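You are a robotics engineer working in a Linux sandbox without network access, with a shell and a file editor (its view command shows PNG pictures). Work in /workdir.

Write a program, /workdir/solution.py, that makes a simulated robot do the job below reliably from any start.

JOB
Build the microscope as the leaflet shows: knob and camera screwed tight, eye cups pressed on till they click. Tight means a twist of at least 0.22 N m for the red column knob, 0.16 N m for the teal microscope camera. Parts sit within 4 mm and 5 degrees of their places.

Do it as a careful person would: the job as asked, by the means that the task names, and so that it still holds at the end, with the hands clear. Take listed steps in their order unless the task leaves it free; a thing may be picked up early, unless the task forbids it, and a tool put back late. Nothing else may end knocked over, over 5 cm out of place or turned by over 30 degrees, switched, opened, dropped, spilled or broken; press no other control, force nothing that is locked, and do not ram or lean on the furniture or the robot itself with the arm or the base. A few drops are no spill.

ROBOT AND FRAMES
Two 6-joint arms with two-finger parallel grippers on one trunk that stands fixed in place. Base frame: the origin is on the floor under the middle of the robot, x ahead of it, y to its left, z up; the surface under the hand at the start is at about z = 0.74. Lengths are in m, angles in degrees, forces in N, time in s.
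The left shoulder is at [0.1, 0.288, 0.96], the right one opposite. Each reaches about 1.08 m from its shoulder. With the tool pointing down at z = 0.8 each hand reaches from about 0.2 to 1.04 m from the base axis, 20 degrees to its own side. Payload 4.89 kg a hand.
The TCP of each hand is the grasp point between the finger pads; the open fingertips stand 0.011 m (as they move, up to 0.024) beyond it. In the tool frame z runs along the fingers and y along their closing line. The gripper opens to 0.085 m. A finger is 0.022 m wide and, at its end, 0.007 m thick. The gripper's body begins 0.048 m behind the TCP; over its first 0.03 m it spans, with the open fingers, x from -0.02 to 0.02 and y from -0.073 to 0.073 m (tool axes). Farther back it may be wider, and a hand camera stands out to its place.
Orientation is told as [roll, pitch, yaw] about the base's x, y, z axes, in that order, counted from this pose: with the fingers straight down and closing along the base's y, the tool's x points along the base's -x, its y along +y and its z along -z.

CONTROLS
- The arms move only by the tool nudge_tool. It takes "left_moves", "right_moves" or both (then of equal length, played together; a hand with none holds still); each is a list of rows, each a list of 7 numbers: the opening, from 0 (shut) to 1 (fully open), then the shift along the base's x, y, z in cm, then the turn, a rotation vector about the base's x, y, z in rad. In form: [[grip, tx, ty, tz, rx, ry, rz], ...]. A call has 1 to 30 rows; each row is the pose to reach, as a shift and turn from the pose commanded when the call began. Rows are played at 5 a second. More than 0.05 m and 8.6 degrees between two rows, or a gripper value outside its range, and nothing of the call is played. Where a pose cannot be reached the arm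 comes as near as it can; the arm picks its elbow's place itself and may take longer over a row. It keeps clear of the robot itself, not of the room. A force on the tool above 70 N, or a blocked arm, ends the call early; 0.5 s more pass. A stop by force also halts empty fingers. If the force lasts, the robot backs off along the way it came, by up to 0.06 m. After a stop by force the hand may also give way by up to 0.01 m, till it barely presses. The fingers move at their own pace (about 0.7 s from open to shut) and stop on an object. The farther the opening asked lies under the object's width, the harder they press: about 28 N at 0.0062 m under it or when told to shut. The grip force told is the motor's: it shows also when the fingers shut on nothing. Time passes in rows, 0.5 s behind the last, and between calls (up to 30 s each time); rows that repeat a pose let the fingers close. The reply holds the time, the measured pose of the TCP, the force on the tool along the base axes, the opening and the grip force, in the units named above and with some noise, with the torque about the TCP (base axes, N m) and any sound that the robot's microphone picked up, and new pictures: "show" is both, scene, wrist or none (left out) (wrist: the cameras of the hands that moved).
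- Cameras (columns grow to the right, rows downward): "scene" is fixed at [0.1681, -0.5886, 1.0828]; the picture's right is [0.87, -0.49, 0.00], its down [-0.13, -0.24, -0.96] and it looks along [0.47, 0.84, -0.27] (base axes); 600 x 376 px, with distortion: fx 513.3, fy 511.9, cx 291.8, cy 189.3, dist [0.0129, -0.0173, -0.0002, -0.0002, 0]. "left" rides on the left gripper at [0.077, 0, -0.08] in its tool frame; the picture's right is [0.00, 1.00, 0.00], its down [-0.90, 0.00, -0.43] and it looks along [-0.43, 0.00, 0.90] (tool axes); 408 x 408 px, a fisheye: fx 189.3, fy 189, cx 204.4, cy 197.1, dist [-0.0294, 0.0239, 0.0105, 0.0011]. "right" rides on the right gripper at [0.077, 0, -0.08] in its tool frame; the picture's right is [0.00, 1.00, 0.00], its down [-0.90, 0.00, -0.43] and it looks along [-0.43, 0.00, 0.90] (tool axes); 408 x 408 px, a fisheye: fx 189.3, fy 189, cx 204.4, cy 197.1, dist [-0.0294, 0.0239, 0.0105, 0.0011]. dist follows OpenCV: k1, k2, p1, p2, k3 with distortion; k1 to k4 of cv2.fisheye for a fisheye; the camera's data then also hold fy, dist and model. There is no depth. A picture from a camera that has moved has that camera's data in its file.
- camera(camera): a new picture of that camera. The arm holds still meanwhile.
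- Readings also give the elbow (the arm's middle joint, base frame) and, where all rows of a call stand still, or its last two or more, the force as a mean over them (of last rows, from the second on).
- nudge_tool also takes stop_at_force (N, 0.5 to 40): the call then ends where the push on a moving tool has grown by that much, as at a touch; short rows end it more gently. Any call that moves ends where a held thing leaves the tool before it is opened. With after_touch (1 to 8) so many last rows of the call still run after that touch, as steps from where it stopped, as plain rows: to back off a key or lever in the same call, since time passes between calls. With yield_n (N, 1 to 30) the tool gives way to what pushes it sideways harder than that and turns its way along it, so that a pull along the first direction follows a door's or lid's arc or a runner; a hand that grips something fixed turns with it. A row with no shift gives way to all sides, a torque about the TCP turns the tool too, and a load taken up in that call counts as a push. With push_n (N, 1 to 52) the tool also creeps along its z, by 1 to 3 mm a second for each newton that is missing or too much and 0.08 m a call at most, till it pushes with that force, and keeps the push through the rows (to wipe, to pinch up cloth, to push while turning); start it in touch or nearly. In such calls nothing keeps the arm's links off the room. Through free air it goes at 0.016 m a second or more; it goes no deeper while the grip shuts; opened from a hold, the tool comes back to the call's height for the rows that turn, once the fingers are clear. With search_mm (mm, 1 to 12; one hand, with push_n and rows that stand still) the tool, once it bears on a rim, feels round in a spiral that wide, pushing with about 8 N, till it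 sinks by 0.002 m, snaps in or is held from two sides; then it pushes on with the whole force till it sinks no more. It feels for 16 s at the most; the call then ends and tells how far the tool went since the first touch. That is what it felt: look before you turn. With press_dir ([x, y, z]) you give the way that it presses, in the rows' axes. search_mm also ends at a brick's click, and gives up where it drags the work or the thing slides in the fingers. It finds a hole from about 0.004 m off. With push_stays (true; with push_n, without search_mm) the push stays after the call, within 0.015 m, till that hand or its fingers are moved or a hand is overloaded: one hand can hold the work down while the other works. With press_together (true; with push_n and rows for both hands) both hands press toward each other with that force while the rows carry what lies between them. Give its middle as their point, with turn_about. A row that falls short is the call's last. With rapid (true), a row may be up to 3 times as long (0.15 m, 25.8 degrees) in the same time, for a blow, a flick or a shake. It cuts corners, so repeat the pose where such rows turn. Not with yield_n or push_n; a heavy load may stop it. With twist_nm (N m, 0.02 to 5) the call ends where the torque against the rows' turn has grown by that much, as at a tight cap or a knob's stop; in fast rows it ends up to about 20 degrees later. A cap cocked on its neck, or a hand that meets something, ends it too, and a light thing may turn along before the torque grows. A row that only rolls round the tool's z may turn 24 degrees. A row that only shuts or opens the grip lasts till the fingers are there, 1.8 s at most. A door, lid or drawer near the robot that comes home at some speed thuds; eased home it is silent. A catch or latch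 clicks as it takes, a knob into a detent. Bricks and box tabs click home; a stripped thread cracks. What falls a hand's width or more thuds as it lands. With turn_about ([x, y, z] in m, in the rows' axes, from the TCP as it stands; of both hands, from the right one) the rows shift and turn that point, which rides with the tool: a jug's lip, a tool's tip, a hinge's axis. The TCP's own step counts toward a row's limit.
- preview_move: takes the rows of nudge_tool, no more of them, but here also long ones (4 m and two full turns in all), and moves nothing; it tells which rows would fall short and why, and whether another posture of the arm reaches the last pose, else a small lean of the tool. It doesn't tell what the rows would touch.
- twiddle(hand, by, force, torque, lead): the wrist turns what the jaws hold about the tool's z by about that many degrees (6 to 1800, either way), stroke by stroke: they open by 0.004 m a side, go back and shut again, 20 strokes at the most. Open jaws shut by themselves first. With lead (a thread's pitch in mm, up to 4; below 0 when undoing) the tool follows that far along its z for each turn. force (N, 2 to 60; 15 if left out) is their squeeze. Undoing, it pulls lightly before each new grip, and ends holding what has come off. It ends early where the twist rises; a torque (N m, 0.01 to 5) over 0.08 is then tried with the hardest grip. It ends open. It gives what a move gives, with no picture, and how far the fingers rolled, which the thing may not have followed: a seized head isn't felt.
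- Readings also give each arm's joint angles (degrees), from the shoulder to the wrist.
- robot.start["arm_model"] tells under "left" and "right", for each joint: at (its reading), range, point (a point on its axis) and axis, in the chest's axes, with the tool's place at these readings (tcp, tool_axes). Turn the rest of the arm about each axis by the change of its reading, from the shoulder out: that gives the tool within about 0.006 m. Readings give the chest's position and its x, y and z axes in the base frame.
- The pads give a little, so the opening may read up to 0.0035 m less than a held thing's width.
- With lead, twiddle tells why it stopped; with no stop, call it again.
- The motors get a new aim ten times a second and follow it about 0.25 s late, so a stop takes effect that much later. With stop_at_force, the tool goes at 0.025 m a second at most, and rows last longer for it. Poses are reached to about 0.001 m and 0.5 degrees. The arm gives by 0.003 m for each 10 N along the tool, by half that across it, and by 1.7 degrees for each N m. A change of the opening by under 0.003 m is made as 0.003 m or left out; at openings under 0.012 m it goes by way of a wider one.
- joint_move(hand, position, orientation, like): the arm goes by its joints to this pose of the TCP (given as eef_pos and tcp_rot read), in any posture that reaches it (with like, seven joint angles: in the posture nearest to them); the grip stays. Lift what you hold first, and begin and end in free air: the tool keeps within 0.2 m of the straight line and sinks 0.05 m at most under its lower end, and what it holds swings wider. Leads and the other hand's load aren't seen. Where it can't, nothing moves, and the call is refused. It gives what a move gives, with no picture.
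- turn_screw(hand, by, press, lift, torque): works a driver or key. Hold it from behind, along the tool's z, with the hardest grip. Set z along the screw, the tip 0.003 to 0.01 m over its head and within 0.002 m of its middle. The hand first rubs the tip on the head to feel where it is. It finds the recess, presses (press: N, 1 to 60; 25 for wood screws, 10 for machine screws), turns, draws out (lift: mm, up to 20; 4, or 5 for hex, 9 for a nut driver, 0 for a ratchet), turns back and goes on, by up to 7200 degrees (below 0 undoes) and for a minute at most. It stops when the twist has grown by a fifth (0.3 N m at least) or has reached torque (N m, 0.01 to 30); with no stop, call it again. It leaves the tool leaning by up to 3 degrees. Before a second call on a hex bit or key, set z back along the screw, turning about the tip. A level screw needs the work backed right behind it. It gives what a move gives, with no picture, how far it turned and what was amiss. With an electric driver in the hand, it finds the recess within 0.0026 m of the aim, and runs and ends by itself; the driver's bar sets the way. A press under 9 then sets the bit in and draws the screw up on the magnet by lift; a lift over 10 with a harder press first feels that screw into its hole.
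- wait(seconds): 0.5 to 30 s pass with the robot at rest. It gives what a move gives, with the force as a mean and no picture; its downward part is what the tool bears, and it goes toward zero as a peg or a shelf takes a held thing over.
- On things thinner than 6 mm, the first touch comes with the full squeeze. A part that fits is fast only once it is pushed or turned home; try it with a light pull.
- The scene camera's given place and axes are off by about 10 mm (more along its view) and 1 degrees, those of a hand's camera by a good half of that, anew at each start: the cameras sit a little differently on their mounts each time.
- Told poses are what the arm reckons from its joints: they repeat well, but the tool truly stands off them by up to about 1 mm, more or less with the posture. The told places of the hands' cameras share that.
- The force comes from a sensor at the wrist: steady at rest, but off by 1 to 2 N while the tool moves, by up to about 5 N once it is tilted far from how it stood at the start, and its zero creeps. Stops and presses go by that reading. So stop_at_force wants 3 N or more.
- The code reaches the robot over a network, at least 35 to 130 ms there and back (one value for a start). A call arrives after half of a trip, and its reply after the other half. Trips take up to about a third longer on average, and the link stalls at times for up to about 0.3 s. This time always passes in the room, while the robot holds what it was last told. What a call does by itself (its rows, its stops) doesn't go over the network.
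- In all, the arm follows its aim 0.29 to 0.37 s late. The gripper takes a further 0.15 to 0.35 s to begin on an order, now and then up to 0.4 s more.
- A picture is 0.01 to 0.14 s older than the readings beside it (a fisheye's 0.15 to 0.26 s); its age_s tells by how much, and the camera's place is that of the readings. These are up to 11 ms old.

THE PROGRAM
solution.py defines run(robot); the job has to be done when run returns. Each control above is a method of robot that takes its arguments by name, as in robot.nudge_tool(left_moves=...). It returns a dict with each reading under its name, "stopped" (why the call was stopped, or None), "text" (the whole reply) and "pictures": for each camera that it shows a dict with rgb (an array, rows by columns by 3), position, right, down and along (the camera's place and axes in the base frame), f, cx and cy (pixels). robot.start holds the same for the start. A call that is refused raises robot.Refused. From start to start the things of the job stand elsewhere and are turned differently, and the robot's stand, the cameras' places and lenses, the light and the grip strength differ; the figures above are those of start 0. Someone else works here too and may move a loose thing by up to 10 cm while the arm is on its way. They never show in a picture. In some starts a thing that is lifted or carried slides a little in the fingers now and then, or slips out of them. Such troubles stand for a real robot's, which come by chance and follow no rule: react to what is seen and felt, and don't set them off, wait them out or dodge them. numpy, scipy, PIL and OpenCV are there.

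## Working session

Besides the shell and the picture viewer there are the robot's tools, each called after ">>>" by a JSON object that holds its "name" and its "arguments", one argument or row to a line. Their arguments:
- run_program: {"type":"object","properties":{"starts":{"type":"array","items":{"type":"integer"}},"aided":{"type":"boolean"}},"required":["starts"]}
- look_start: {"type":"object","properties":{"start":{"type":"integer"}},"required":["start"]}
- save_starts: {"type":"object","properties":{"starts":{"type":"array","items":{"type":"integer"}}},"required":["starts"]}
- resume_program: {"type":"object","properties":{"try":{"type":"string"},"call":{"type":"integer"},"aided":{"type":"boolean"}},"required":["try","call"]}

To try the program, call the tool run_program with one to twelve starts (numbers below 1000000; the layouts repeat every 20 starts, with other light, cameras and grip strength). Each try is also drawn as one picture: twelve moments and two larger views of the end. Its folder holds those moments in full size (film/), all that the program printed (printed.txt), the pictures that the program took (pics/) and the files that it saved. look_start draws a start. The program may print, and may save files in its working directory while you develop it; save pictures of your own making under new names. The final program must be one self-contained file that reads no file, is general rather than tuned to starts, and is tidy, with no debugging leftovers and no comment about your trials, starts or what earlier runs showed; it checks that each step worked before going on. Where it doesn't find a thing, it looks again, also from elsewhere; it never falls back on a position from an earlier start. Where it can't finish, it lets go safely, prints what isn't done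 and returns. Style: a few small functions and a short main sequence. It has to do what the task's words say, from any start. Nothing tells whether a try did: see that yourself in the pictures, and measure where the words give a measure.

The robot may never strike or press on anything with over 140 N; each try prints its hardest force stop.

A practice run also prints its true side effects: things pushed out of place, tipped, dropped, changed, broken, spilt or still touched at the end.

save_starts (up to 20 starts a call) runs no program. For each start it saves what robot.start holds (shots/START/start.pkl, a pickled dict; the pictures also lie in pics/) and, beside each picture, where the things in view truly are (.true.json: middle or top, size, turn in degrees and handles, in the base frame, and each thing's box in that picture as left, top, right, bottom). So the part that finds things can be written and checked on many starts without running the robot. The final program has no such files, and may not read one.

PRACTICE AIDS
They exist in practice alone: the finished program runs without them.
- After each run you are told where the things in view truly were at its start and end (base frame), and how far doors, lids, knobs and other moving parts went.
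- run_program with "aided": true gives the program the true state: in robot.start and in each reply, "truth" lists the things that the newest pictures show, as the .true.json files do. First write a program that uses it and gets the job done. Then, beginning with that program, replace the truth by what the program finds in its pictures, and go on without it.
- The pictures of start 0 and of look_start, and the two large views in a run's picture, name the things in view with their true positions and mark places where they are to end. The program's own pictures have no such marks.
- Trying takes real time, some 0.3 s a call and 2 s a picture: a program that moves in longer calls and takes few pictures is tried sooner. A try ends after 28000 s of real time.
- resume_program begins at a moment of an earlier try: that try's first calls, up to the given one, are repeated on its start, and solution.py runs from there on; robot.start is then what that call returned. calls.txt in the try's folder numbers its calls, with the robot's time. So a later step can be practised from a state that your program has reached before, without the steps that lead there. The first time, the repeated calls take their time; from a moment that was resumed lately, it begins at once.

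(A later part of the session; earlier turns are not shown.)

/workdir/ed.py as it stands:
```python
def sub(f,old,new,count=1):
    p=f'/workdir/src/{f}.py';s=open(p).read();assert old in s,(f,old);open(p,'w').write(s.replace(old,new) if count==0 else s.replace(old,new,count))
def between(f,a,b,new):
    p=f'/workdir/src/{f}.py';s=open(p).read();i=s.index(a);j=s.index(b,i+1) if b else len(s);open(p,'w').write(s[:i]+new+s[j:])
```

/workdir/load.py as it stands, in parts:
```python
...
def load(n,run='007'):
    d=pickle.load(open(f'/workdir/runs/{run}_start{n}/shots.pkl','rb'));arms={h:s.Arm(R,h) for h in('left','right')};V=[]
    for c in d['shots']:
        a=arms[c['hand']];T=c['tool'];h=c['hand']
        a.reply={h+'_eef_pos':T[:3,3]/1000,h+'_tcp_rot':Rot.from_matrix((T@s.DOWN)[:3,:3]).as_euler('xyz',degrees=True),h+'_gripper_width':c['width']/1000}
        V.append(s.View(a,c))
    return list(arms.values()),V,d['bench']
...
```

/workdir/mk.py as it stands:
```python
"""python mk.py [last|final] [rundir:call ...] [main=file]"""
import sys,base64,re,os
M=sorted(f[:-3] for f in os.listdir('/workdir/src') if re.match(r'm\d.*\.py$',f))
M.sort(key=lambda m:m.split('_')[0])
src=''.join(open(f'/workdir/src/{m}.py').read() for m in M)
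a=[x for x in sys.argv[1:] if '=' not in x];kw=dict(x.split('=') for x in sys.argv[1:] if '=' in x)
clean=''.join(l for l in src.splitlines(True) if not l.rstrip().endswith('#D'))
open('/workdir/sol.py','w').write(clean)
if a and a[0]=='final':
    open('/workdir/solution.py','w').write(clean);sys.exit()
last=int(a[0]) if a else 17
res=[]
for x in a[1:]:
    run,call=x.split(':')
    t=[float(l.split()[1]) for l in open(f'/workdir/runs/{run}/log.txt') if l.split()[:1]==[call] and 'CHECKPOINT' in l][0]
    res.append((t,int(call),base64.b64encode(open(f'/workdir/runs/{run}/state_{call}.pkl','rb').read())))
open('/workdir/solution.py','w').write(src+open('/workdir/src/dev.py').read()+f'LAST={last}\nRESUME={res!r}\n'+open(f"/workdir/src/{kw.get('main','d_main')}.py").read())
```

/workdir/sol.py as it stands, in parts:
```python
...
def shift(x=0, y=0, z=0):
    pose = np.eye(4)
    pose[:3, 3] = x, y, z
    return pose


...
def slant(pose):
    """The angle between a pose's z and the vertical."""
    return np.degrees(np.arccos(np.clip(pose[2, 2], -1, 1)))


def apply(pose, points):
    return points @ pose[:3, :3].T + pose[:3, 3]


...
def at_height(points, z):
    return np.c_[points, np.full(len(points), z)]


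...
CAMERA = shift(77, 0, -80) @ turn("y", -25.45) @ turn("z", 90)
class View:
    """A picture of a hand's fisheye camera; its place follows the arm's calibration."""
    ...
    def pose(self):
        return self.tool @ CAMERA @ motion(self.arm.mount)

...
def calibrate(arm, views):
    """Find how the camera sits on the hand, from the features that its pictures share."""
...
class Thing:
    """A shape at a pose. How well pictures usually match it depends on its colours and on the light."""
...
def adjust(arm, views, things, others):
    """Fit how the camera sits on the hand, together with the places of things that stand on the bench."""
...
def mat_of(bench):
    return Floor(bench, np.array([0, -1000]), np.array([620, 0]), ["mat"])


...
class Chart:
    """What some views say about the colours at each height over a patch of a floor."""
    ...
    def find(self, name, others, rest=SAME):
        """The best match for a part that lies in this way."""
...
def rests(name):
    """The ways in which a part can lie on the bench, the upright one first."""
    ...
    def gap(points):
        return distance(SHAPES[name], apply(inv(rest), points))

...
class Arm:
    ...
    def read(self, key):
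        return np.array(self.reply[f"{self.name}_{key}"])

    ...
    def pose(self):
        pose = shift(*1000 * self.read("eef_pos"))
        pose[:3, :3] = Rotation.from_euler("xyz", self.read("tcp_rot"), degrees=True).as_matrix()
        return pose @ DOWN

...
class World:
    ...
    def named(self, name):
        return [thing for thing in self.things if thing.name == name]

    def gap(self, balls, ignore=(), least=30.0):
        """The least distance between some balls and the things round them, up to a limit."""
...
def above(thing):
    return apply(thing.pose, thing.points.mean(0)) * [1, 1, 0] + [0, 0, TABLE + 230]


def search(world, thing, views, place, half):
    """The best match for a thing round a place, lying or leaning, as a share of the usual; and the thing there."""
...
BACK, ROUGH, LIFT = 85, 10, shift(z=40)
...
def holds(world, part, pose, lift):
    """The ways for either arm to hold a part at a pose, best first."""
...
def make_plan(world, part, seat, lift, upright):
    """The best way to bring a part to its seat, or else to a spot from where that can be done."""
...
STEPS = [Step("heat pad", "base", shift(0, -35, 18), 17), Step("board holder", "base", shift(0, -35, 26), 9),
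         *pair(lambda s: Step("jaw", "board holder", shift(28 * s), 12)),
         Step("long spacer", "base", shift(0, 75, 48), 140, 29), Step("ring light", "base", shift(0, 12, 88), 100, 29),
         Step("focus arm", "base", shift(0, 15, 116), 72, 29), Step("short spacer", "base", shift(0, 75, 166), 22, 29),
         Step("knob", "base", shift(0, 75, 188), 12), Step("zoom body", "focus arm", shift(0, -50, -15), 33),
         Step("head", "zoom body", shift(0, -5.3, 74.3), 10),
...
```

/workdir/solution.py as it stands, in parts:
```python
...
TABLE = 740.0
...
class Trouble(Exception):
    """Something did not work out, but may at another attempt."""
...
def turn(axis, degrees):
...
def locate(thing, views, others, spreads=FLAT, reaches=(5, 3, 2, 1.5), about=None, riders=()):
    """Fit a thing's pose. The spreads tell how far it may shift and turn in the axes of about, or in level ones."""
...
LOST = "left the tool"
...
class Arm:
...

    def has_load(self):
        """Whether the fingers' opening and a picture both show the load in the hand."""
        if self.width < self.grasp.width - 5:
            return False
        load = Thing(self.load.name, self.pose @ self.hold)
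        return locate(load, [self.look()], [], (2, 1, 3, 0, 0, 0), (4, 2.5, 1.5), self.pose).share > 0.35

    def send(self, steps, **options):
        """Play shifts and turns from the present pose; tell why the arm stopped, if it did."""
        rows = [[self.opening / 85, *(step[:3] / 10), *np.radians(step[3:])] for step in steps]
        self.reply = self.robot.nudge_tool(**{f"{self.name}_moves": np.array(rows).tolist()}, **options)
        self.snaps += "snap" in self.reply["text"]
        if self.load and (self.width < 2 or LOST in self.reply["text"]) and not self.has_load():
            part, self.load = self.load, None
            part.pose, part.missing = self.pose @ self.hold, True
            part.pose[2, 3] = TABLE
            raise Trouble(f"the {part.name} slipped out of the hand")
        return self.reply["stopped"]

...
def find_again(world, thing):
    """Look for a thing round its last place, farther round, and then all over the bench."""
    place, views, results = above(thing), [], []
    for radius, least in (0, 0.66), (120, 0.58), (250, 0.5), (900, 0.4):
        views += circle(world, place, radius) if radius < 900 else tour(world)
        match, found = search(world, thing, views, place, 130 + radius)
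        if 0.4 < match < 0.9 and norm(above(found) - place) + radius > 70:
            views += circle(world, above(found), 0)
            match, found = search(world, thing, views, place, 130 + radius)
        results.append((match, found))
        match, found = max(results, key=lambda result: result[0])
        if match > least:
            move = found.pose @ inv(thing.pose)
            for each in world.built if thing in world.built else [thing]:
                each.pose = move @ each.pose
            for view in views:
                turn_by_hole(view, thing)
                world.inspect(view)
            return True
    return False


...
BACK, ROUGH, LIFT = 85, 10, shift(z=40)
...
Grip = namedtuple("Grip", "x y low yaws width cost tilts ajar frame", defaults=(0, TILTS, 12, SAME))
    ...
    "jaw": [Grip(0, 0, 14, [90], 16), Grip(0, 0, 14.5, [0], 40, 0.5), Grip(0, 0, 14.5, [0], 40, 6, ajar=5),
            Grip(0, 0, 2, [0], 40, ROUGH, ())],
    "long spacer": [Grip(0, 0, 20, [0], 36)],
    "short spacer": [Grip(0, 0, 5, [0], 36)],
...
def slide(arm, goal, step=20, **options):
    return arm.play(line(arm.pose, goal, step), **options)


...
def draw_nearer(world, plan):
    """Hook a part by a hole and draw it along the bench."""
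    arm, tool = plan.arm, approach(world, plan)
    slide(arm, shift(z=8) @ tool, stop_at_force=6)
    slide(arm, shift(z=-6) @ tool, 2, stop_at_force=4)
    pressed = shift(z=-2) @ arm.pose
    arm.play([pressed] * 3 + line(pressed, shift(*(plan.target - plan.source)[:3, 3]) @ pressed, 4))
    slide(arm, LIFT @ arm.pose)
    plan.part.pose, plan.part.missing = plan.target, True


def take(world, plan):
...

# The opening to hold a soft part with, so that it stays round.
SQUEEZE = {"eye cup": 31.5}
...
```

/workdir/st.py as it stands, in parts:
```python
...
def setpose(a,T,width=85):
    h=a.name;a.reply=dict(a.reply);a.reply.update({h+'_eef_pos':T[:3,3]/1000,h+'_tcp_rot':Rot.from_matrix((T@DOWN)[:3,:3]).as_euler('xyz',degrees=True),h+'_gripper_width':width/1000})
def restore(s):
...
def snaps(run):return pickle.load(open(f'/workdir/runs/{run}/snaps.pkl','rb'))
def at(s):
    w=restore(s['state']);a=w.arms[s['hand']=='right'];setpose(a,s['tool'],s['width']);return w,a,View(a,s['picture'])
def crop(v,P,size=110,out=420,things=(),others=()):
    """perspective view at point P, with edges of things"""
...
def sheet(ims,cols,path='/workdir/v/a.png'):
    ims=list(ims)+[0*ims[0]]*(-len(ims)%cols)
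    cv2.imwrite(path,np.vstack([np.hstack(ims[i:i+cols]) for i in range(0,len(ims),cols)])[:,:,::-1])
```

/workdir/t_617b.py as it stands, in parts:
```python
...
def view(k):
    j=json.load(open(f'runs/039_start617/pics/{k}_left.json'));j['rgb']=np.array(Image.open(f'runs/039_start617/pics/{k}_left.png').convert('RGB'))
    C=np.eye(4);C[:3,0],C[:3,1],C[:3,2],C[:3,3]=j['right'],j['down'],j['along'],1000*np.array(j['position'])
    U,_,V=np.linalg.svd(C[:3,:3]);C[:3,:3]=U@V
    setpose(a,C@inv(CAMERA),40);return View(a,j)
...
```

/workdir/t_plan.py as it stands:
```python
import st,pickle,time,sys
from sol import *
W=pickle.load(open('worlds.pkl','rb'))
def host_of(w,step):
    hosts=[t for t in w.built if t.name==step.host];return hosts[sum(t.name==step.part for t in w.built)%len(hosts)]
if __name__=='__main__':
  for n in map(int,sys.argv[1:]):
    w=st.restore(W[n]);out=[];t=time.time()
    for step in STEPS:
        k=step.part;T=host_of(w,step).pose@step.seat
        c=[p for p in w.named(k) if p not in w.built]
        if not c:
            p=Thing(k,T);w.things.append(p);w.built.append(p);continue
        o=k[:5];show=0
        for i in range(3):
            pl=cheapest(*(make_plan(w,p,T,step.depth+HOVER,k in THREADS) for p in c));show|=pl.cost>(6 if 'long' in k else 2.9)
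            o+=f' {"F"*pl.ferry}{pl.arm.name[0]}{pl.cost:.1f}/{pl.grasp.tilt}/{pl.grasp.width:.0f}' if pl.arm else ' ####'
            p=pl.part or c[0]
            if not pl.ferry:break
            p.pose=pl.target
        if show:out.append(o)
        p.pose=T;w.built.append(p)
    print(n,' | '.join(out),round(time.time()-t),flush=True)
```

View /workdir/v/a.png

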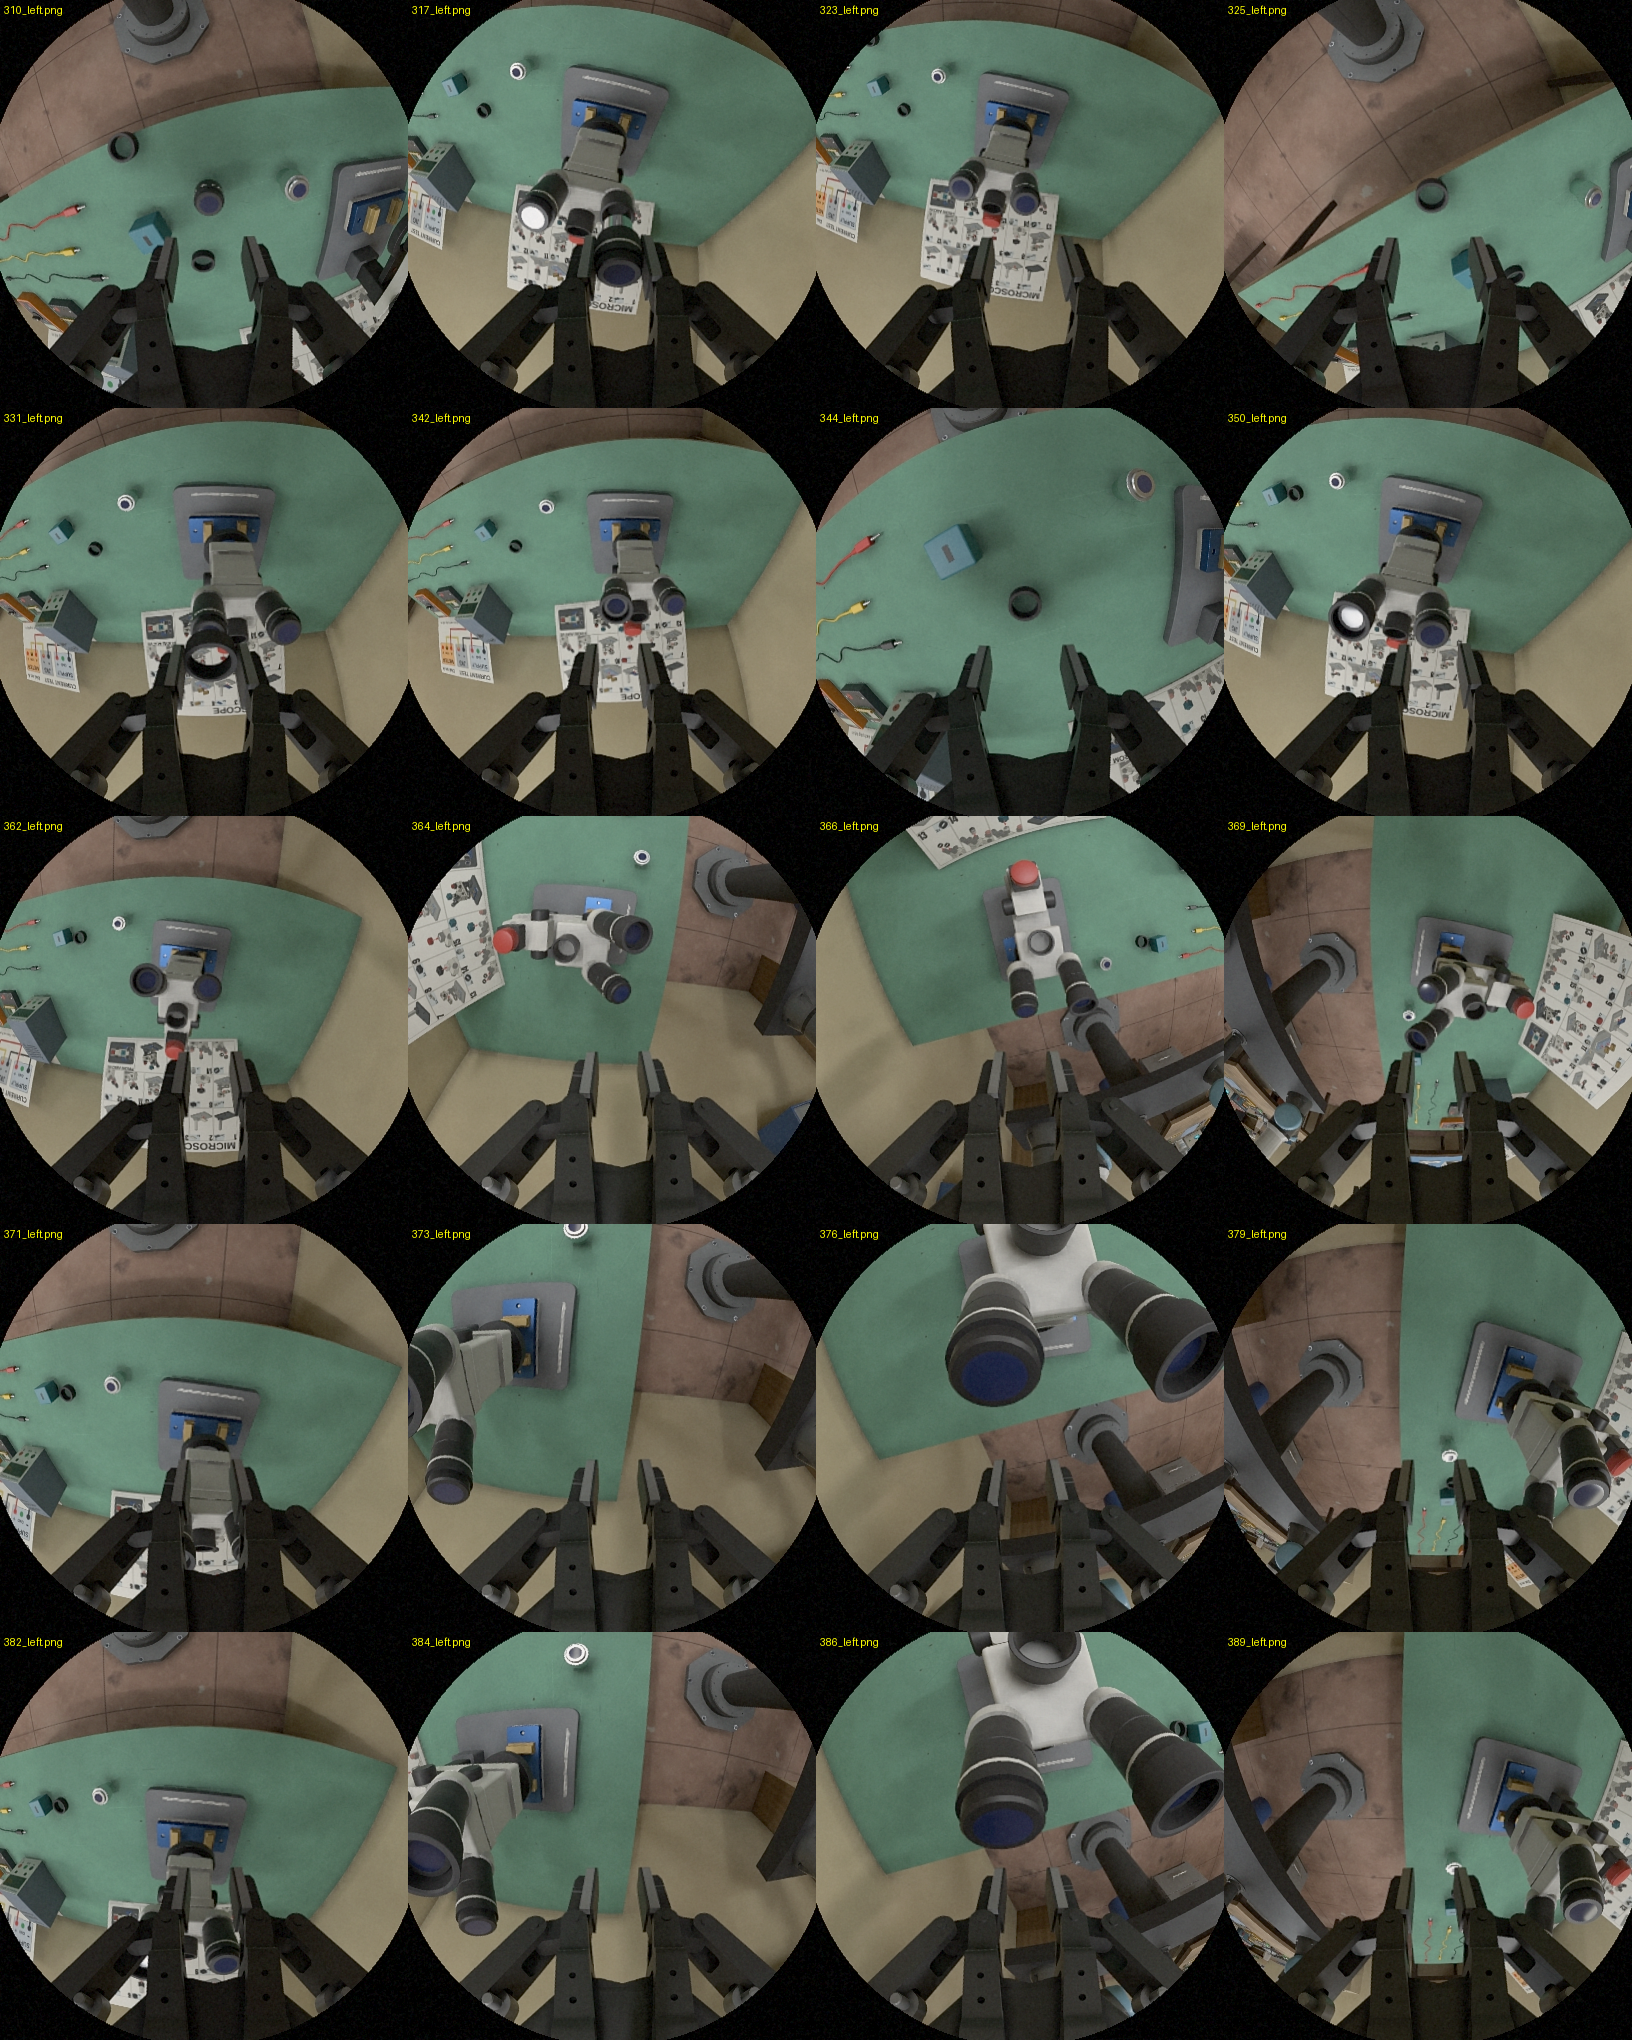

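View /workdir/v/b.png

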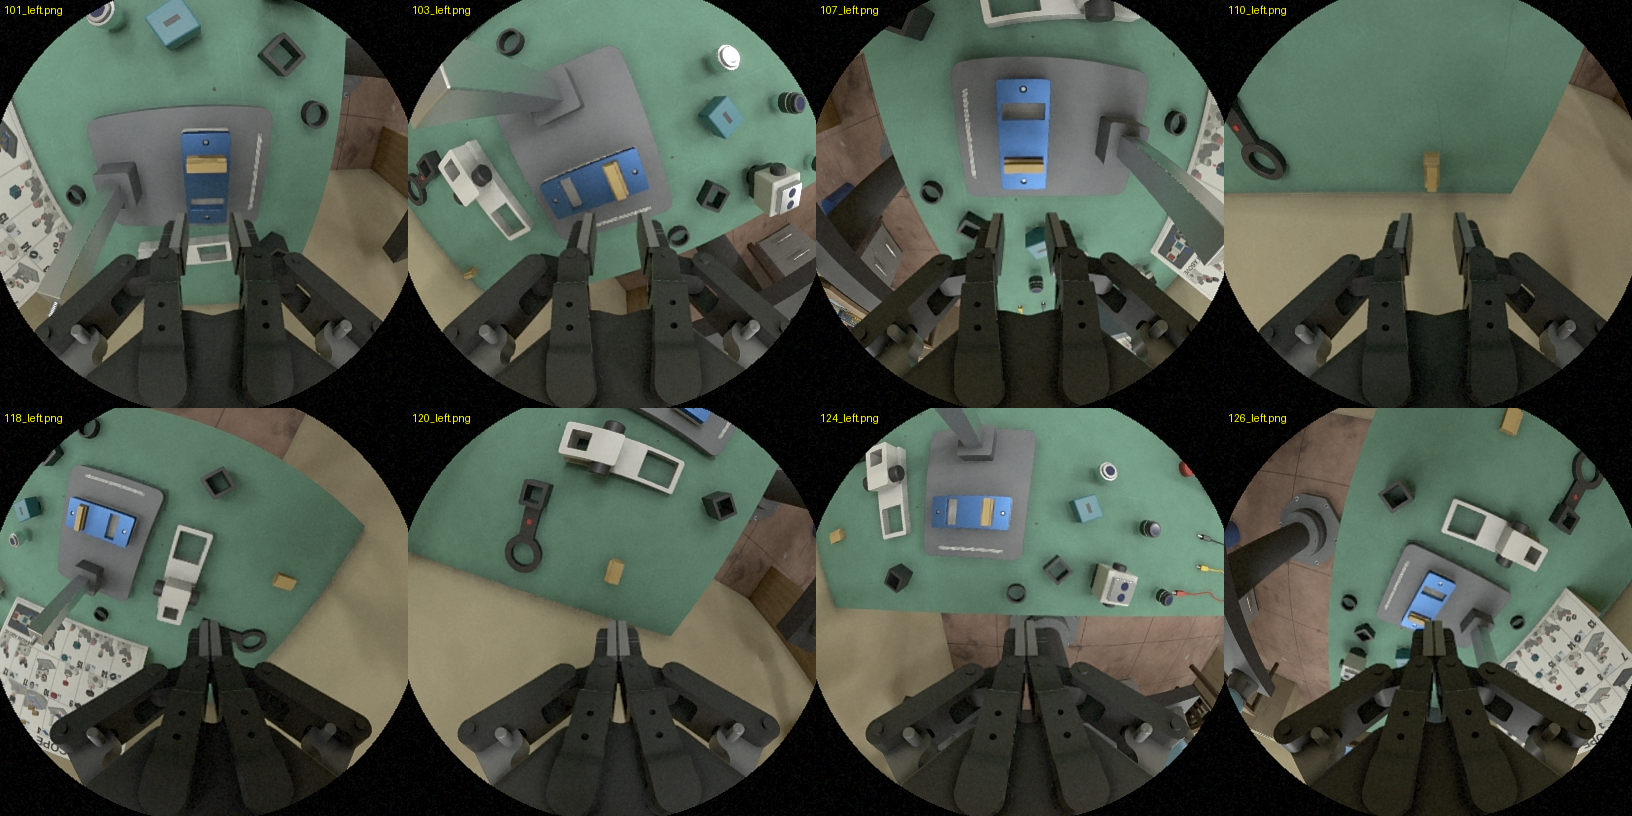

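```bash
cd /workdir && export OMP_NUM_THREADS=1 OPENBLAS_NUM_THREADS=1 && cat > rp.py <<'E'
from st import *
import json,time,sol,glob,os
from PIL import Image
from t_plan import W
def loader(run,w):
    def view(f,width=30):
        a=w.arms['right' in f];j=json.load(open(f[:-4]+'.json'));j['rgb']=np.array(Image.open(f).convert('RGB'))
        C=np.eye(4);C[:3,0],C[:3,1],C[:3,2],C[:3,3]=j['right'],j['down'],j['along'],1000*np.array(j['position'])
        U,_,V=np.linalg.svd(C[:3,:3]);C[:3,:3]=U@V
        setpose(a,C@inv(CAMERA),width);v=View(a,j);setpose(a,a.berth);return v
    F={int(os.path.basename(f).split('_')[0]):f for f in glob.glob(f'runs/{run}/pics/*.png') if 'scene' not in f and '000' not in f}
    return F,view
def world(run,n):
    w=restore(W[n]);F,view=loader(run,w)
    w.views=[view(F[k],85) for k in sorted(F)[:16]]
    a=w.arms[0];a.mount=np.zeros(6);calibrate(a,[v for v in w.views[:12] if v.arm is a])
    adjust(a,w.views,w.things[2:],w.things[2:]);adjust(a,w.views,w.things[2:],w.things[2:])
    return w,F,view
def put(w,count):
    for step in STEPS[:count]:
        T=host_of(w,step).pose@step.seat;c=[p for p in w.named(step.part) if p not in w.built]
        p=min(c,key=lambda p:p.pose[0,3]) if step.part=='eye cup' else min(c,key=lambda p:p.pose[1,3]);p.pose=T;w.built.append(p)
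E
cat > t_702.py <<'E'
from rp import *
w,F,view=world('041_start702',2);put(w,3);step=STEPS[3];T=host_of(w,step).pose@step.seat
jaw=[p for p in w.named('jaw') if p not in w.built][0];print(w.bench[:3,3],w.arms[0].mount,jaw.pose[:3,3],jaw.usual,flush=True)
views=[view(F[k],0) for k in(118,120,124,126)];jaw.pose=shift(650,590,740)
m,f=search(w,jaw,views,above(jaw),130);print(m,f.pose.round(2),slant(f.pose),flush=True)
sheet([crop(v,f.pose[:3,3],100,300,[f]) for v in views],4,'/workdir/v/b.png')
jaw.pose=f.pose;t=time.time();P=holds(w,jaw,jaw.pose,LIFT);print(len(P),[(round(h.cost,1),h.grasp.tilt,h.grasp.width) for h in P[:9]])
pl=make_plan(w,jaw,T,28,False);print(pl.cost,time.time()-t)
pickle.dump((f.pose,),open('/tmp/j702.pkl','wb'))
E
cat > t_716.py <<'E'
from rp import *
w,F,view=world('041_start716',16);put(w,14);step=STEPS[14];T=host_of(w,step).pose@step.seat
cup=[p for p in w.named('eye cup') if p not in w.built][0];print(cup.pose[:3,3],cup.usual,w.named('camera')[0].pose[:3,3],flush=True)
src=cup.pose;cup.pose=T
for ks in((371,373,376,379),(371,373,376,379,382,384,386,389)):
    views=[view(F[k],26) for k in ks];t=time.time()
    m,f=search(w,cup,views,above(cup),130);print(m,f.pose[:3,3],slant(f.pose),time.time()-t,flush=True)
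sheet([crop(v,f.pose[:3,3],100,300,[f],w.built) for v in views],4,'/workdir/v/a.png')
E
(timeout 100 python -u t_702.py > a1.txt 2>&1 &); timeout 100 python -u t_716.py; cat a1.txt
```

```text
[496. 688. 740.] [-2.13  6.24 -2.59 -0.55 -0.14  0.37] [615.95 638.39 740.  ] 0.4
Traceback (most recent call last):
  File "/workdir/t_716.py", line 3, in <module>
    cup=[p for p in w.named('eye cup') if p not in w.built][0];print(cup.pose[:3,3],cup.usual,w.named('camera')[0].pose[:3,3],flush=True)
        ~~~~~~~~~~~~~~~~~~~~~~~~~~~~~~~~~~~~~~~~~~~~~~~~~~~^^^
IndexError: list index out of range
```

```bash
cd /workdir && export OMP_NUM_THREADS=1 OPENBLAS_NUM_THREADS=1 && python - <<'E'
s=open('t_716.py').read()
s=s.replace("put(w,14);","""
chart=Chart(w.views,mat_of(w.bench),w.bench[:3,3],1100)
for k in('camera','eye cup'):
    if len(w.named(k))<1+(k=='eye cup'):
        m,_,p=chart.find(k,w.things);w.things.append(Thing(k,p));w.things[-1].usual=max(.4,m);print(k,m,p[:3,3])
put(w,14);""").replace("16);\n","16)\n")
open('t_716.py','w').write(s)
E
timeout 130 python -u t_716.py; cat a1.txt
```

```text
camera 0.15703428 [664.52 -26.67 740.  ]
eye cup 0.1308681 [742.36  15.92 740.  ]
[742.36  15.92 740.  ] 0.4 [664.52 -26.67 740.  ]
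0.55670017 [794.11 265.93 802.12] 89.39034539939983 48.287787199020386
[496. 688. 740.] [-2.13  6.24 -2.59 -0.55 -0.14  0.37] [615.95 638.39 740.  ] 0.4
1.2753068 [[  0.    -0.12   0.99 668.7 ]
 [ -0.01   0.99   0.12 587.02]
 [ -1.    -0.01   0.   747.72]
 [  0.     0.     0.     1.  ]] 89.96763767140888
0 []
inf 3.297595262527466
```

```bash
cd /workdir && python - <<'E'
import glob,re
cups=[];ag=[]
for f in sorted(glob.glob('runs/03[0-6]_*/log.txt')):
    cur=None
    for l in open(f):
        if 'CHECKPOINT ====' in l:cur=l.split('==== ')[1].strip()
        if ' gripped ' in l:
            m=re.search(r'gripped (.*?) ([\d.]+) \[([\d.]+)\]',l)
            if cur=='eye cup':cups.append((float(m[2]),float(m[3])))
            elif float(m[3])<25:print(f,cur,m[1][:20],m[2],m[3])
        if ' again ' in l:
            m=re.search(r'again ([a-z ]+) ([\d.]+) \[([^\]]*)\] \[([^\]]*)\] ([\d.]+)',l)
            z=float(m[4].split()[2]);r=max(map(float,m[3].split()))/float(m[2])
            ag.append((round(r,2),m[1],round(z-740),round(float(m[5])),f[5:17]))
print(sorted(cups,key=lambda c:c[1]))
print([a for a in sorted(ag) if a[0]<.9])
E
```

```text
runs/031_start401/log.txt ring light None 0.00 24.30
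runs/031_start403/log.txt heat pad None 50.00 22.00
runs/031_start403/log.txt board holder None 50.00 22.30
runs/031_start403/log.txt jaw None 16.00 22.40
runs/031_start403/log.txt jaw None 16.00 23.10
runs/031_start403/log.txt long spacer None 36.00 22.90
runs/031_start403/log.txt ring light None 28.00 22.80
runs/031_start403/log.txt focus arm None 44.00 23.10
runs/031_start403/log.txt short spacer None 36.00 22.60
runs/031_start403/log.txt knob None 33.60 22.40
runs/031_start403/log.txt zoom body None 56.00 22.80
runs/031_start403/log.txt head None 30.00 23.00
runs/031_start403/log.txt eyepiece None 29.60 22.70
runs/031_start405/log.txt heat pad None 50.20 23.80
runs/031_start405/log.txt board holder None 50.20 24.10
runs/031_start405/log.txt jaw None 16.00 24.00
runs/031_start405/log.txt jaw None 16.00 24.10
runs/031_start405/log.txt long spacer None 36.10 23.50
runs/031_start405/log.txt ring light None 28.10 23.70
runs/031_start405/log.txt ring light None 28.10 24.00
runs/031_start405/log.txt focus arm None 44.10 23.50
runs/031_start405/log.txt short spacer None 36.10 23.60
runs/031_start405/log.txt knob None 33.80 23.30
runs/031_start405/log.txt zoom body None 55.90 23.70
runs/031_start405/log.txt head None 55.90 23.40
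runs/031_start405/log.txt eyepiece None 0.00 18.30
runs/031_start405/log.txt eyepiece None 29.60 23.70
runs/031_start405/log.txt eyepiece None 29.60 23.90
runs/031_start405/log.txt adapter None 30.00 23.80
runs/031_start405/log.txt camera None 38.00 23.20
runs/031_start408/log.txt heat pad None 50.00 24.60
runs/031_start408/log.txt heat pad None 50.00 24.50
runs/031_start408/log.txt board holder None 0.00 20.20
runs/031_start408/log.txt board holder None 39.20 24.60
runs/031_start408/log.txt jaw None 40.00 24.80
runs/031_start408/log.txt long spacer None 36.00 24.90
runs/031_start408/log.txt ring light None 28.00 24.60
runs/032_start408/log.txt heat pad None 50.00 24.40
runs/032_start408/log.txt board holder stopped in row 5 (le 45.20 0.00
runs/032_start408/log.txt jaw None 16.00 24.80
runs/032_start408/log.txt jaw None 16.00 24.40
runs/032_start408/log.txt jaw None 40.40 24.70
runs/032_start408/log.txt long spacer None 36.00 24.60
runs/032_start408/log.txt ring light None 28.00 24.70
runs/036_start421/log.txt heat pad None 50.00 23.70
runs/036_start421/log.txt board holder None 50.00 23.40
runs/036_start421/log.txt jaw None 16.00 24.10
runs/036_start421/log.txt jaw None 16.00 23.70
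runs/036_start421/log.txt long spacer None 36.00 23.40
runs/036_start421/log.txt ring light None 28.00 23.20
runs/036_start421/log.txt focus arm None 44.00 23.70
runs/036_start421/log.txt short spacer None 36.00 23.90
runs/036_start421/log.txt knob None 33.50 23.70
runs/036_start421/log.txt zoom body None 56.00 23.30
runs/036_start421/log.txt head None 56.00 23.90
runs/036_start421/log.txt eyepiece None 29.50 24.20
runs/036_start421/log.txt eyepiece None 30.00 23.70
runs/036_start421/log.txt adapter None 30.00 23.60
runs/036_start421/log.txt camera None 38.00 23.60
runs/036_start423/log.txt knob None 0.00 19.80
runs/036_start430/log.txt heat pad None 50.00 24.10
runs/036_start430/log.txt board holder None 50.00 23.90
runs/036_start430/log.txt jaw None 16.00 23.60
runs/036_start430/log.txt jaw None 40.00 23.20
runs/036_start430/log.txt long spacer None 36.00 23.80
runs/036_start430/log.txt ring light None 40.00 24.00
runs/036_start430/log.txt focus arm None 44.00 23.30
runs/036_start430/log.txt short spacer None 36.00 24.40
runs/036_start430/log.txt knob None 34.00 23.90
runs/036_start430/log.txt zoom body None 56.00 23.80
runs/036_start430/log.txt head None 56.00 24.30
runs/036_start430/log.txt eyepiece None 29.60 23.90
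runs/036_start430/log.txt eyepiece None 29.60 23.90
runs/036_start430/log.txt adapter None 29.20 24.10
runs/036_start430/log.txt camera None 38.00 22.90
runs/036_start434/log.txt heat pad None 49.90 23.40
runs/036_start434/log.txt board holder None 49.90 23.70
runs/036_start434/log.txt jaw None 16.10 23.80
runs/036_start434/log.txt jaw None 0.00 18.40
runs/036_start434/log.txt jaw None 40.10 24.00
runs/036_start434/log.txt long spacer None 36.00 23.80
runs/036_start434/log.txt ring light None 40.10 23.50
runs/036_start434/log.txt focus arm None 43.90 23.90
runs/036_start434/log.txt focus arm None 43.90 23.90
runs/036_start434/log.txt short spacer None 36.00 23.50
runs/036_start434/log.txt knob None 34.10 24.00
runs/036_start434/log.txt zoom body None 55.90 23.70
runs/036_start434/log.txt head None 55.90 23.40
runs/036_start434/log.txt eyepiece None 29.50 23.70
runs/036_start434/log.txt eyepiece None 29.50 23.90
runs/036_start434/log.txt adapter None 30.00 22.60
runs/036_start434/log.txt camera None 37.90 23.90
runs/036_start434/log.txt camera None 37.90 23.70
runs/036_start435/log.txt heat pad None 0.00 20.60
runs/036_start438/log.txt heat pad stopped in row 5 (le 62.40 0.40
[(32.0, 0.5), (32.0, 0.8), (31.6, 0.8), (32.4, 0.9), (31.9, 0.9), (31.9, 1.0), (32.1, 1.1), (32.0, 1.1), (32.0, 1.1), (32.0, 1.1), (32.0, 1.1), (31.7, 1.1), (31.7, 1.1), (31.9, 1.2), (31.9, 1.2), (32.0, 1.2), (32.0, 1.2), (32.0, 1.3), (32.5, 1.3), (32.0, 1.3), (32.4, 1.3), (31.7, 1.3), (32.3, 1.4), (32.0, 1.4), (31.9, 1.5), (32.0, 1.5), (31.9, 1.5), (31.8, 1.6), (32.5, 1.6), (32.4, 1.6), (31.9, 1.6), (31.9, 1.6), (31.9, 1.6), (32.5, 1.7), (32.0, 1.7), (31.9, 1.7), (32.0, 1.8), (32.4, 1.8), (32.0, 1.8), (31.5, 1.8), (32.0, 1.8), (31.9, 1.8), (31.6, 2.0), (30.7, 2.2), (30.5, 2.3)]
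[(0.16, 'head', 51, 104, '031_start400'), (0.16, 'ring light', 22, 174, '034_start417'), (0.18, 'ring light', 47, 91, '031_start417'), (0.18, 'ring light', 48, 88, '034_start417'), (0.2, 'ring light', 56, 86, '031_start408'), (0.2, 'ring light', 101, 92, '031_start417'), (0.21, 'head', 50, 104, '031_start400'), (0.22, 'ring light', 99, 113, '031_start408'), (0.27, 'adapter', 85, 168, '031_start416'), (0.27, 'eye cup', 118, 108, '030_start301'), (0.31, 'eye cup', 227, 114, '030_start301'), (0.32, 'ring light', 0, 0, '034_start417'), (0.33, 'eye cup', 151, 89, '030_start301'), (0.34, 'ring light', 105, 91, '034_start417'), (0.35, 'head', 95, 172, '031_start400'), (0.44, 'eye cup', 151, 90, '030_start301'), (0.44, 'eye cup', 193, 114, '030_start301'), (0.45, 'adapter', 209, 178, '031_start416'), (0.49, 'eye cup', 70, 93, '030_start301'), (0.66, 'ring light', 59, 105, '033_start417'), (0.67, 'heat pad', 28, 26, '031_start417'), (0.72, 'camera', 0, 0, '031_start402'), (0.74, 'heat pad', 28, 26, '031_start417'), (0.76, 'heat pad', 18, 0, '036_start435'), (0.77, 'eye cup', 18, 0, '036_start438'), (0.8, 'heat pad', 19, 4, '031_start408'), (0.81, 'eyepiece', 0, 0, '036_start428'), (0.82, 'board holder', 0, 0, '031_start408'), (0.82, 'camera', 0, 0, '036_start421'), (0.87, 'eyepiece', 0, 0, '031_start407'), (0.88, 'eyepiece', 15, 90, '031_start400')]
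```

```bash
cd /workdir && export OMP_NUM_THREADS=1 OPENBLAS_NUM_THREADS=1 && python - <<'E'
from ed import *
sub('m5_plan','''            Grip(0, 0, 2, [0], 40, ROUGH, ())],
    "long spacer": [Grip(0, 0, 20, [0], 36)],''','''            Grip(0, 0, 2, [0], 40, ROUGH, ()), Grip(0, 12.4, -6, [0, 180], 24.8, ROUGH + 2, (), frame=turn("x", 90))],
    "long spacer": [Grip(0, 0, 20, [0], 36), Grip(0, 20, -6, [0, 180], 40, ROUGH + 2, (), frame=turn("x", 90))],''')
sub('m4_world','for radius, least in (0, 0.66), (120, 0.58), (250, 0.5), (900, 0.4):','for radius, least in (0, 0.7), (120, 0.7), (250, 0.7), (900, 0.4):')
sub('m3_arm','''        if self.load and (self.width < 2 or LOST in self.reply["text"]) and not self.has_load():
            part, self.load = self.load, None
            part.pose, part.missing = self.pose @ self.hold, True
            part.pose[2, 3] = TABLE
            raise Trouble(f"the {part.name} slipped out of the hand")
''','''        if self.load and (self.width < 2 or LOST in self.reply["text"]):
            self.check_load()
''')
sub('m3_arm','''    def send(self''','''    def check_load(self):
        """Mark the load as missing under the hand if it is no longer in it."""
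        if not self.has_load():
            part, self.load = self.load, None
            part.pose, part.missing = self.pose @ self.hold, True
            part.pose[2, 3] = TABLE
            raise Trouble(f"the {part.name} is gone from the hand")

    def send(self''')
sub('m6_task','''    slide(arm, LIFT @ arm.pose)
    if plan.ferry:''','''    slide(arm, LIFT @ arm.pose)
    if plan.part.name in SQUEEZE:
        arm.check_load()
    if plan.ferry:''')
sub('m6_task','# The opening to hold a soft part with, so that it stays round.','# The opening to hold a soft part with, so that it stays round. Only a picture tells whether such a grip is empty.')
E
python mk.py final; awk 'length($0)>120' solution.py
cat > t_702b.py <<'E'
from rp import *
w=restore(W[2]);put(w,3);step=STEPS[3];T=host_of(w,step).pose@step.seat
jaw=[p for p in w.named('jaw') if p not in w.built][0];jaw.pose=pickle.load(open('/tmp/j702.pkl','rb'))[0]
for i in range(4):
    t=time.time();pl=make_plan(w,jaw,T,28,False);print(pl.cost,pl.ferry,pl.grasp and pl.grasp[2:],pl.arm and (pl.target[:3,3],slant(pl.target),180-slant(pl.source@pl.grasp.tool),(pl.source@pl.grasp.tool)[:3,3]),time.time()-t,flush=True)
    if not pl.ferry:break
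    jaw.pose=pl.target
E
cat > t_cupl.py <<'E'
from st import *
import glob
out=[]
for f in sorted(glob.glob('runs/036_*/snaps.pkl')+glob.glob('runs/03[01]_*/snaps.pkl')):
    for s in snaps(f.split('/')[1]):
        if s['tag'] in('hover','carry'):
            l=s['state']['arms'][s['hand']=='right'][-2]
            if l is not None and s['state']['things'][l][0]=='eye cup':
                try:w,a,v=at(s)
                except Exception as e:continue
                out.append((round(float(locate(Thing('eye cup',a.pose@a.hold),[v],[],(2,1,3,0,0,0),(4,2.5,1.5),a.pose).share),2),s['tag']))
print(sorted(out))
E
(timeout 80 python -u t_702b.py > a1.txt 2>&1 &); grep -h "has load" runs/03*/log.txt | cut -c1-70 | tr '\n' ';' | cut -c1-1500; timeout 60 python t_cupl.py; cat a1.txt
```

```text
 533 1358.4 has load Match(share=np.float32(0.026979621), count=np.flo;
[(0.37, 'hover'), (0.4, 'carry'), (0.42, 'hover'), (0.47, 'hover'), (0.47, 'hover'), (0.47, 'hover'), (0.51, 'hover'), (0.51, 'hover'), (0.52, 'hover'), (0.52, 'hover'), (0.53, 'hover'), (0.53, 'hover'), (0.53, 'hover'), (0.54, 'hover'), (0.55, 'carry'), (0.56, 'hover'), (0.57, 'hover'), (0.57, 'hover'), (0.58, 'hover'), (0.58, 'hover'), (0.58, 'hover'), (0.59, 'hover'), (0.59, 'hover'), (0.6, 'hover'), (0.6, 'hover'), (0.6, 'hover'), (0.6, 'hover'), (0.62, 'carry'), (0.62, 'hover'), (0.63, 'carry'), (0.63, 'hover'), (0.63, 'hover'), (0.65, 'hover'), (0.65, 'hover'), (0.65, 'hover'), (0.66, 'carry'), (0.66, 'hover'), (0.67, 'hover'), (0.68, 'hover'), (0.69, 'hover'), (0.7, 'hover'), (0.7, 'hover'), (0.71, 'carry'), (0.72, 'hover'), (0.78, 'hover'), (0.79, 'hover'), (0.89, 'hover'), (0.91, 'hover')]
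```

```bash
cd /workdir && export OMP_NUM_THREADS=1 OPENBLAS_NUM_THREADS=1 && python - <<'E'
from ed import *
sub('m3_arm','def has_load(self):','def has_load(self, least):')
sub('m3_arm','(4, 2.5, 1.5), self.pose).share > 0.35','(4, 2.5, 1.5), self.pose).share > least')
sub('m3_arm','def check_load(self):','def check_load(self, least=0.35):')
sub('m3_arm','if not self.has_load():','if not self.has_load(least):')
sub('m6_task','arm.check_load()','arm.check_load(0.2)')
E
python mk.py final; awk 'length($0)>120' solution.py; sleep 15; cat a1.txt; pgrep -f t_702b
```

```text
114.72771766274856 True (-105, 24.8, 36.8) (array([677.82, 576.  , 747.75]), np.float64(89.99999999999999), np.float64(14.514975811496384), array([681.72, 582.49, 771.04])) 34.66800498962402
22441
22446
```

```bash
cd /workdir && sleep 12; cat a1.txt; pgrep -f t_702b; cat > t_fm.py <<'E'
from rp import *
rng=np.random.default_rng(int(sys.argv[1]));t0=time.time();res={}
while time.time()-t0<55:
    n=int(rng.integers(1,20));w=restore(W[n]);i=int(rng.choice([1,2,2,2,4,5,6]));put(w,i);step=STEPS[i]
    p=[q for q in w.named(step.part) if q not in w.built][0];R=rests(p.name);k=int(rng.integers(len(R)))
    pose=shift(*(p.pose[:2,3]+rng.normal(0,40,2)),TABLE)@turn('z',rng.uniform(0,360))@R[k]
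    if w.gap(at_height(apply(pose,p.points),0),[p,w.room[0]])<3:continue
    h=len(holds(w,p,pose,LIFT));r=res.setdefault(p.name,[0,0]);r[0]+=1;r[1]+=h==0
    if not h:print(n,p.name,k,apply(inv(w.bench),pose[:3,3]),round(slant(pose)),'gap',round(w.gap(at_height(apply(pose,p.points),0),[p,w.room[0]]),1),flush=True)
print(res)
E
export OMP_NUM_THREADS=1 OPENBLAS_NUM_THREADS=1; (timeout 80 python t_fm.py 1 > a2.txt 2>&1 &); timeout 80 python t_fm.py 2; sleep 3; cat a2.txt
```

```text
114.72771766274856 True (-105, 24.8, 36.8) (array([677.82, 576.  , 747.75]), np.float64(89.99999999999999), np.float64(14.514975811496384), array([681.72, 582.49, 771.04])) 34.66800498962402
16.93987830461334 True (-45, 40, 52) (array([656., 508., 740.]), np.float64(0.0), np.float64(45.0), array([694.79, 559.02, 763.76])) 11.101217985153198
0.2109461314934694 False (0, 16, 28) (array([686.57, 279.94, 766.  ]), np.float64(0.0), np.float64(0.0), array([656.  , 508.  , 778.45])) 1.1368002891540527
2 focus arm 4 [ 169.67 -263.83   82.05] 90 gap 30.0
{'ring light': [6, 0], 'long spacer': [5, 0], 'focus arm': [7, 1], 'jaw': [24, 0], 'board holder': [2, 0]}
16 jaw 2 [212.38 -42.27  24.8 ] 180 gap 23.0
{'jaw': [19, 1], 'focus arm': [4, 0], 'board holder': [7, 0], 'ring light': [6, 0], 'long spacer': [8, 0]}
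```

```bash
cd /workdir && python mk.py final && diff final_041.py solution.py; python -c "import solution" && cp solution.py final_042.py; pkill -f t_fm
```

```text
772c772
<     def has_load(self):
---
>     def has_load(self, least):
777c777,785
<         return locate(load, [self.look()], [], (2, 1, 3, 0, 0, 0), (4, 2.5, 1.5), self.pose).share > 0.35
---
>         return locate(load, [self.look()], [], (2, 1, 3, 0, 0, 0), (4, 2.5, 1.5), self.pose).share > least
> 
>     def check_load(self, least=0.35):
>         """Mark the load as missing under the hand if it is no longer in it."""
>         if not self.has_load(least):
>             part, self.load = self.load, None
>             part.pose, part.missing = self.pose @ self.hold, True
>             part.pose[2, 3] = TABLE
>             raise Trouble(f"the {part.name} is gone from the hand")
784,788c792,793
<         if self.load and (self.width < 2 or LOST in self.reply["text"]) and not self.has_load():
<             part, self.load = self.load, None
<             part.pose, part.missing = self.pose @ self.hold, True
<             part.pose[2, 3] = TABLE
<             raise Trouble(f"the {part.name} slipped out of the hand")
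---
>         if self.load and (self.width < 2 or LOST in self.reply["text"]):
>             self.check_load()
996c1001
<     for radius, least in (0, 0.66), (120, 0.58), (250, 0.5), (900, 0.4):
---
>     for radius, least in (0, 0.7), (120, 0.7), (250, 0.7), (900, 0.4):
1050,1051c1055,1056
<             Grip(0, 0, 2, [0], 40, ROUGH, ())],
<     "long spacer": [Grip(0, 0, 20, [0], 36)],
---
>             Grip(0, 0, 2, [0], 40, ROUGH, ()), Grip(0, 12.4, -6, [0, 180], 24.8, ROUGH + 2, (), frame=turn("x", 90))],
>     "long spacer": [Grip(0, 0, 20, [0], 36), Grip(0, 20, -6, [0, 180], 40, ROUGH + 2, (), frame=turn("x", 90))],
1406c1411
< # The opening to hold a soft part with, so that it stays round.
---
> # The opening to hold a soft part with, so that it stays round. Only a picture tells whether such a grip is empty.
1622a1628,1629
>     if plan.part.name in SQUEEZE:
>         arm.check_load(0.2)
```

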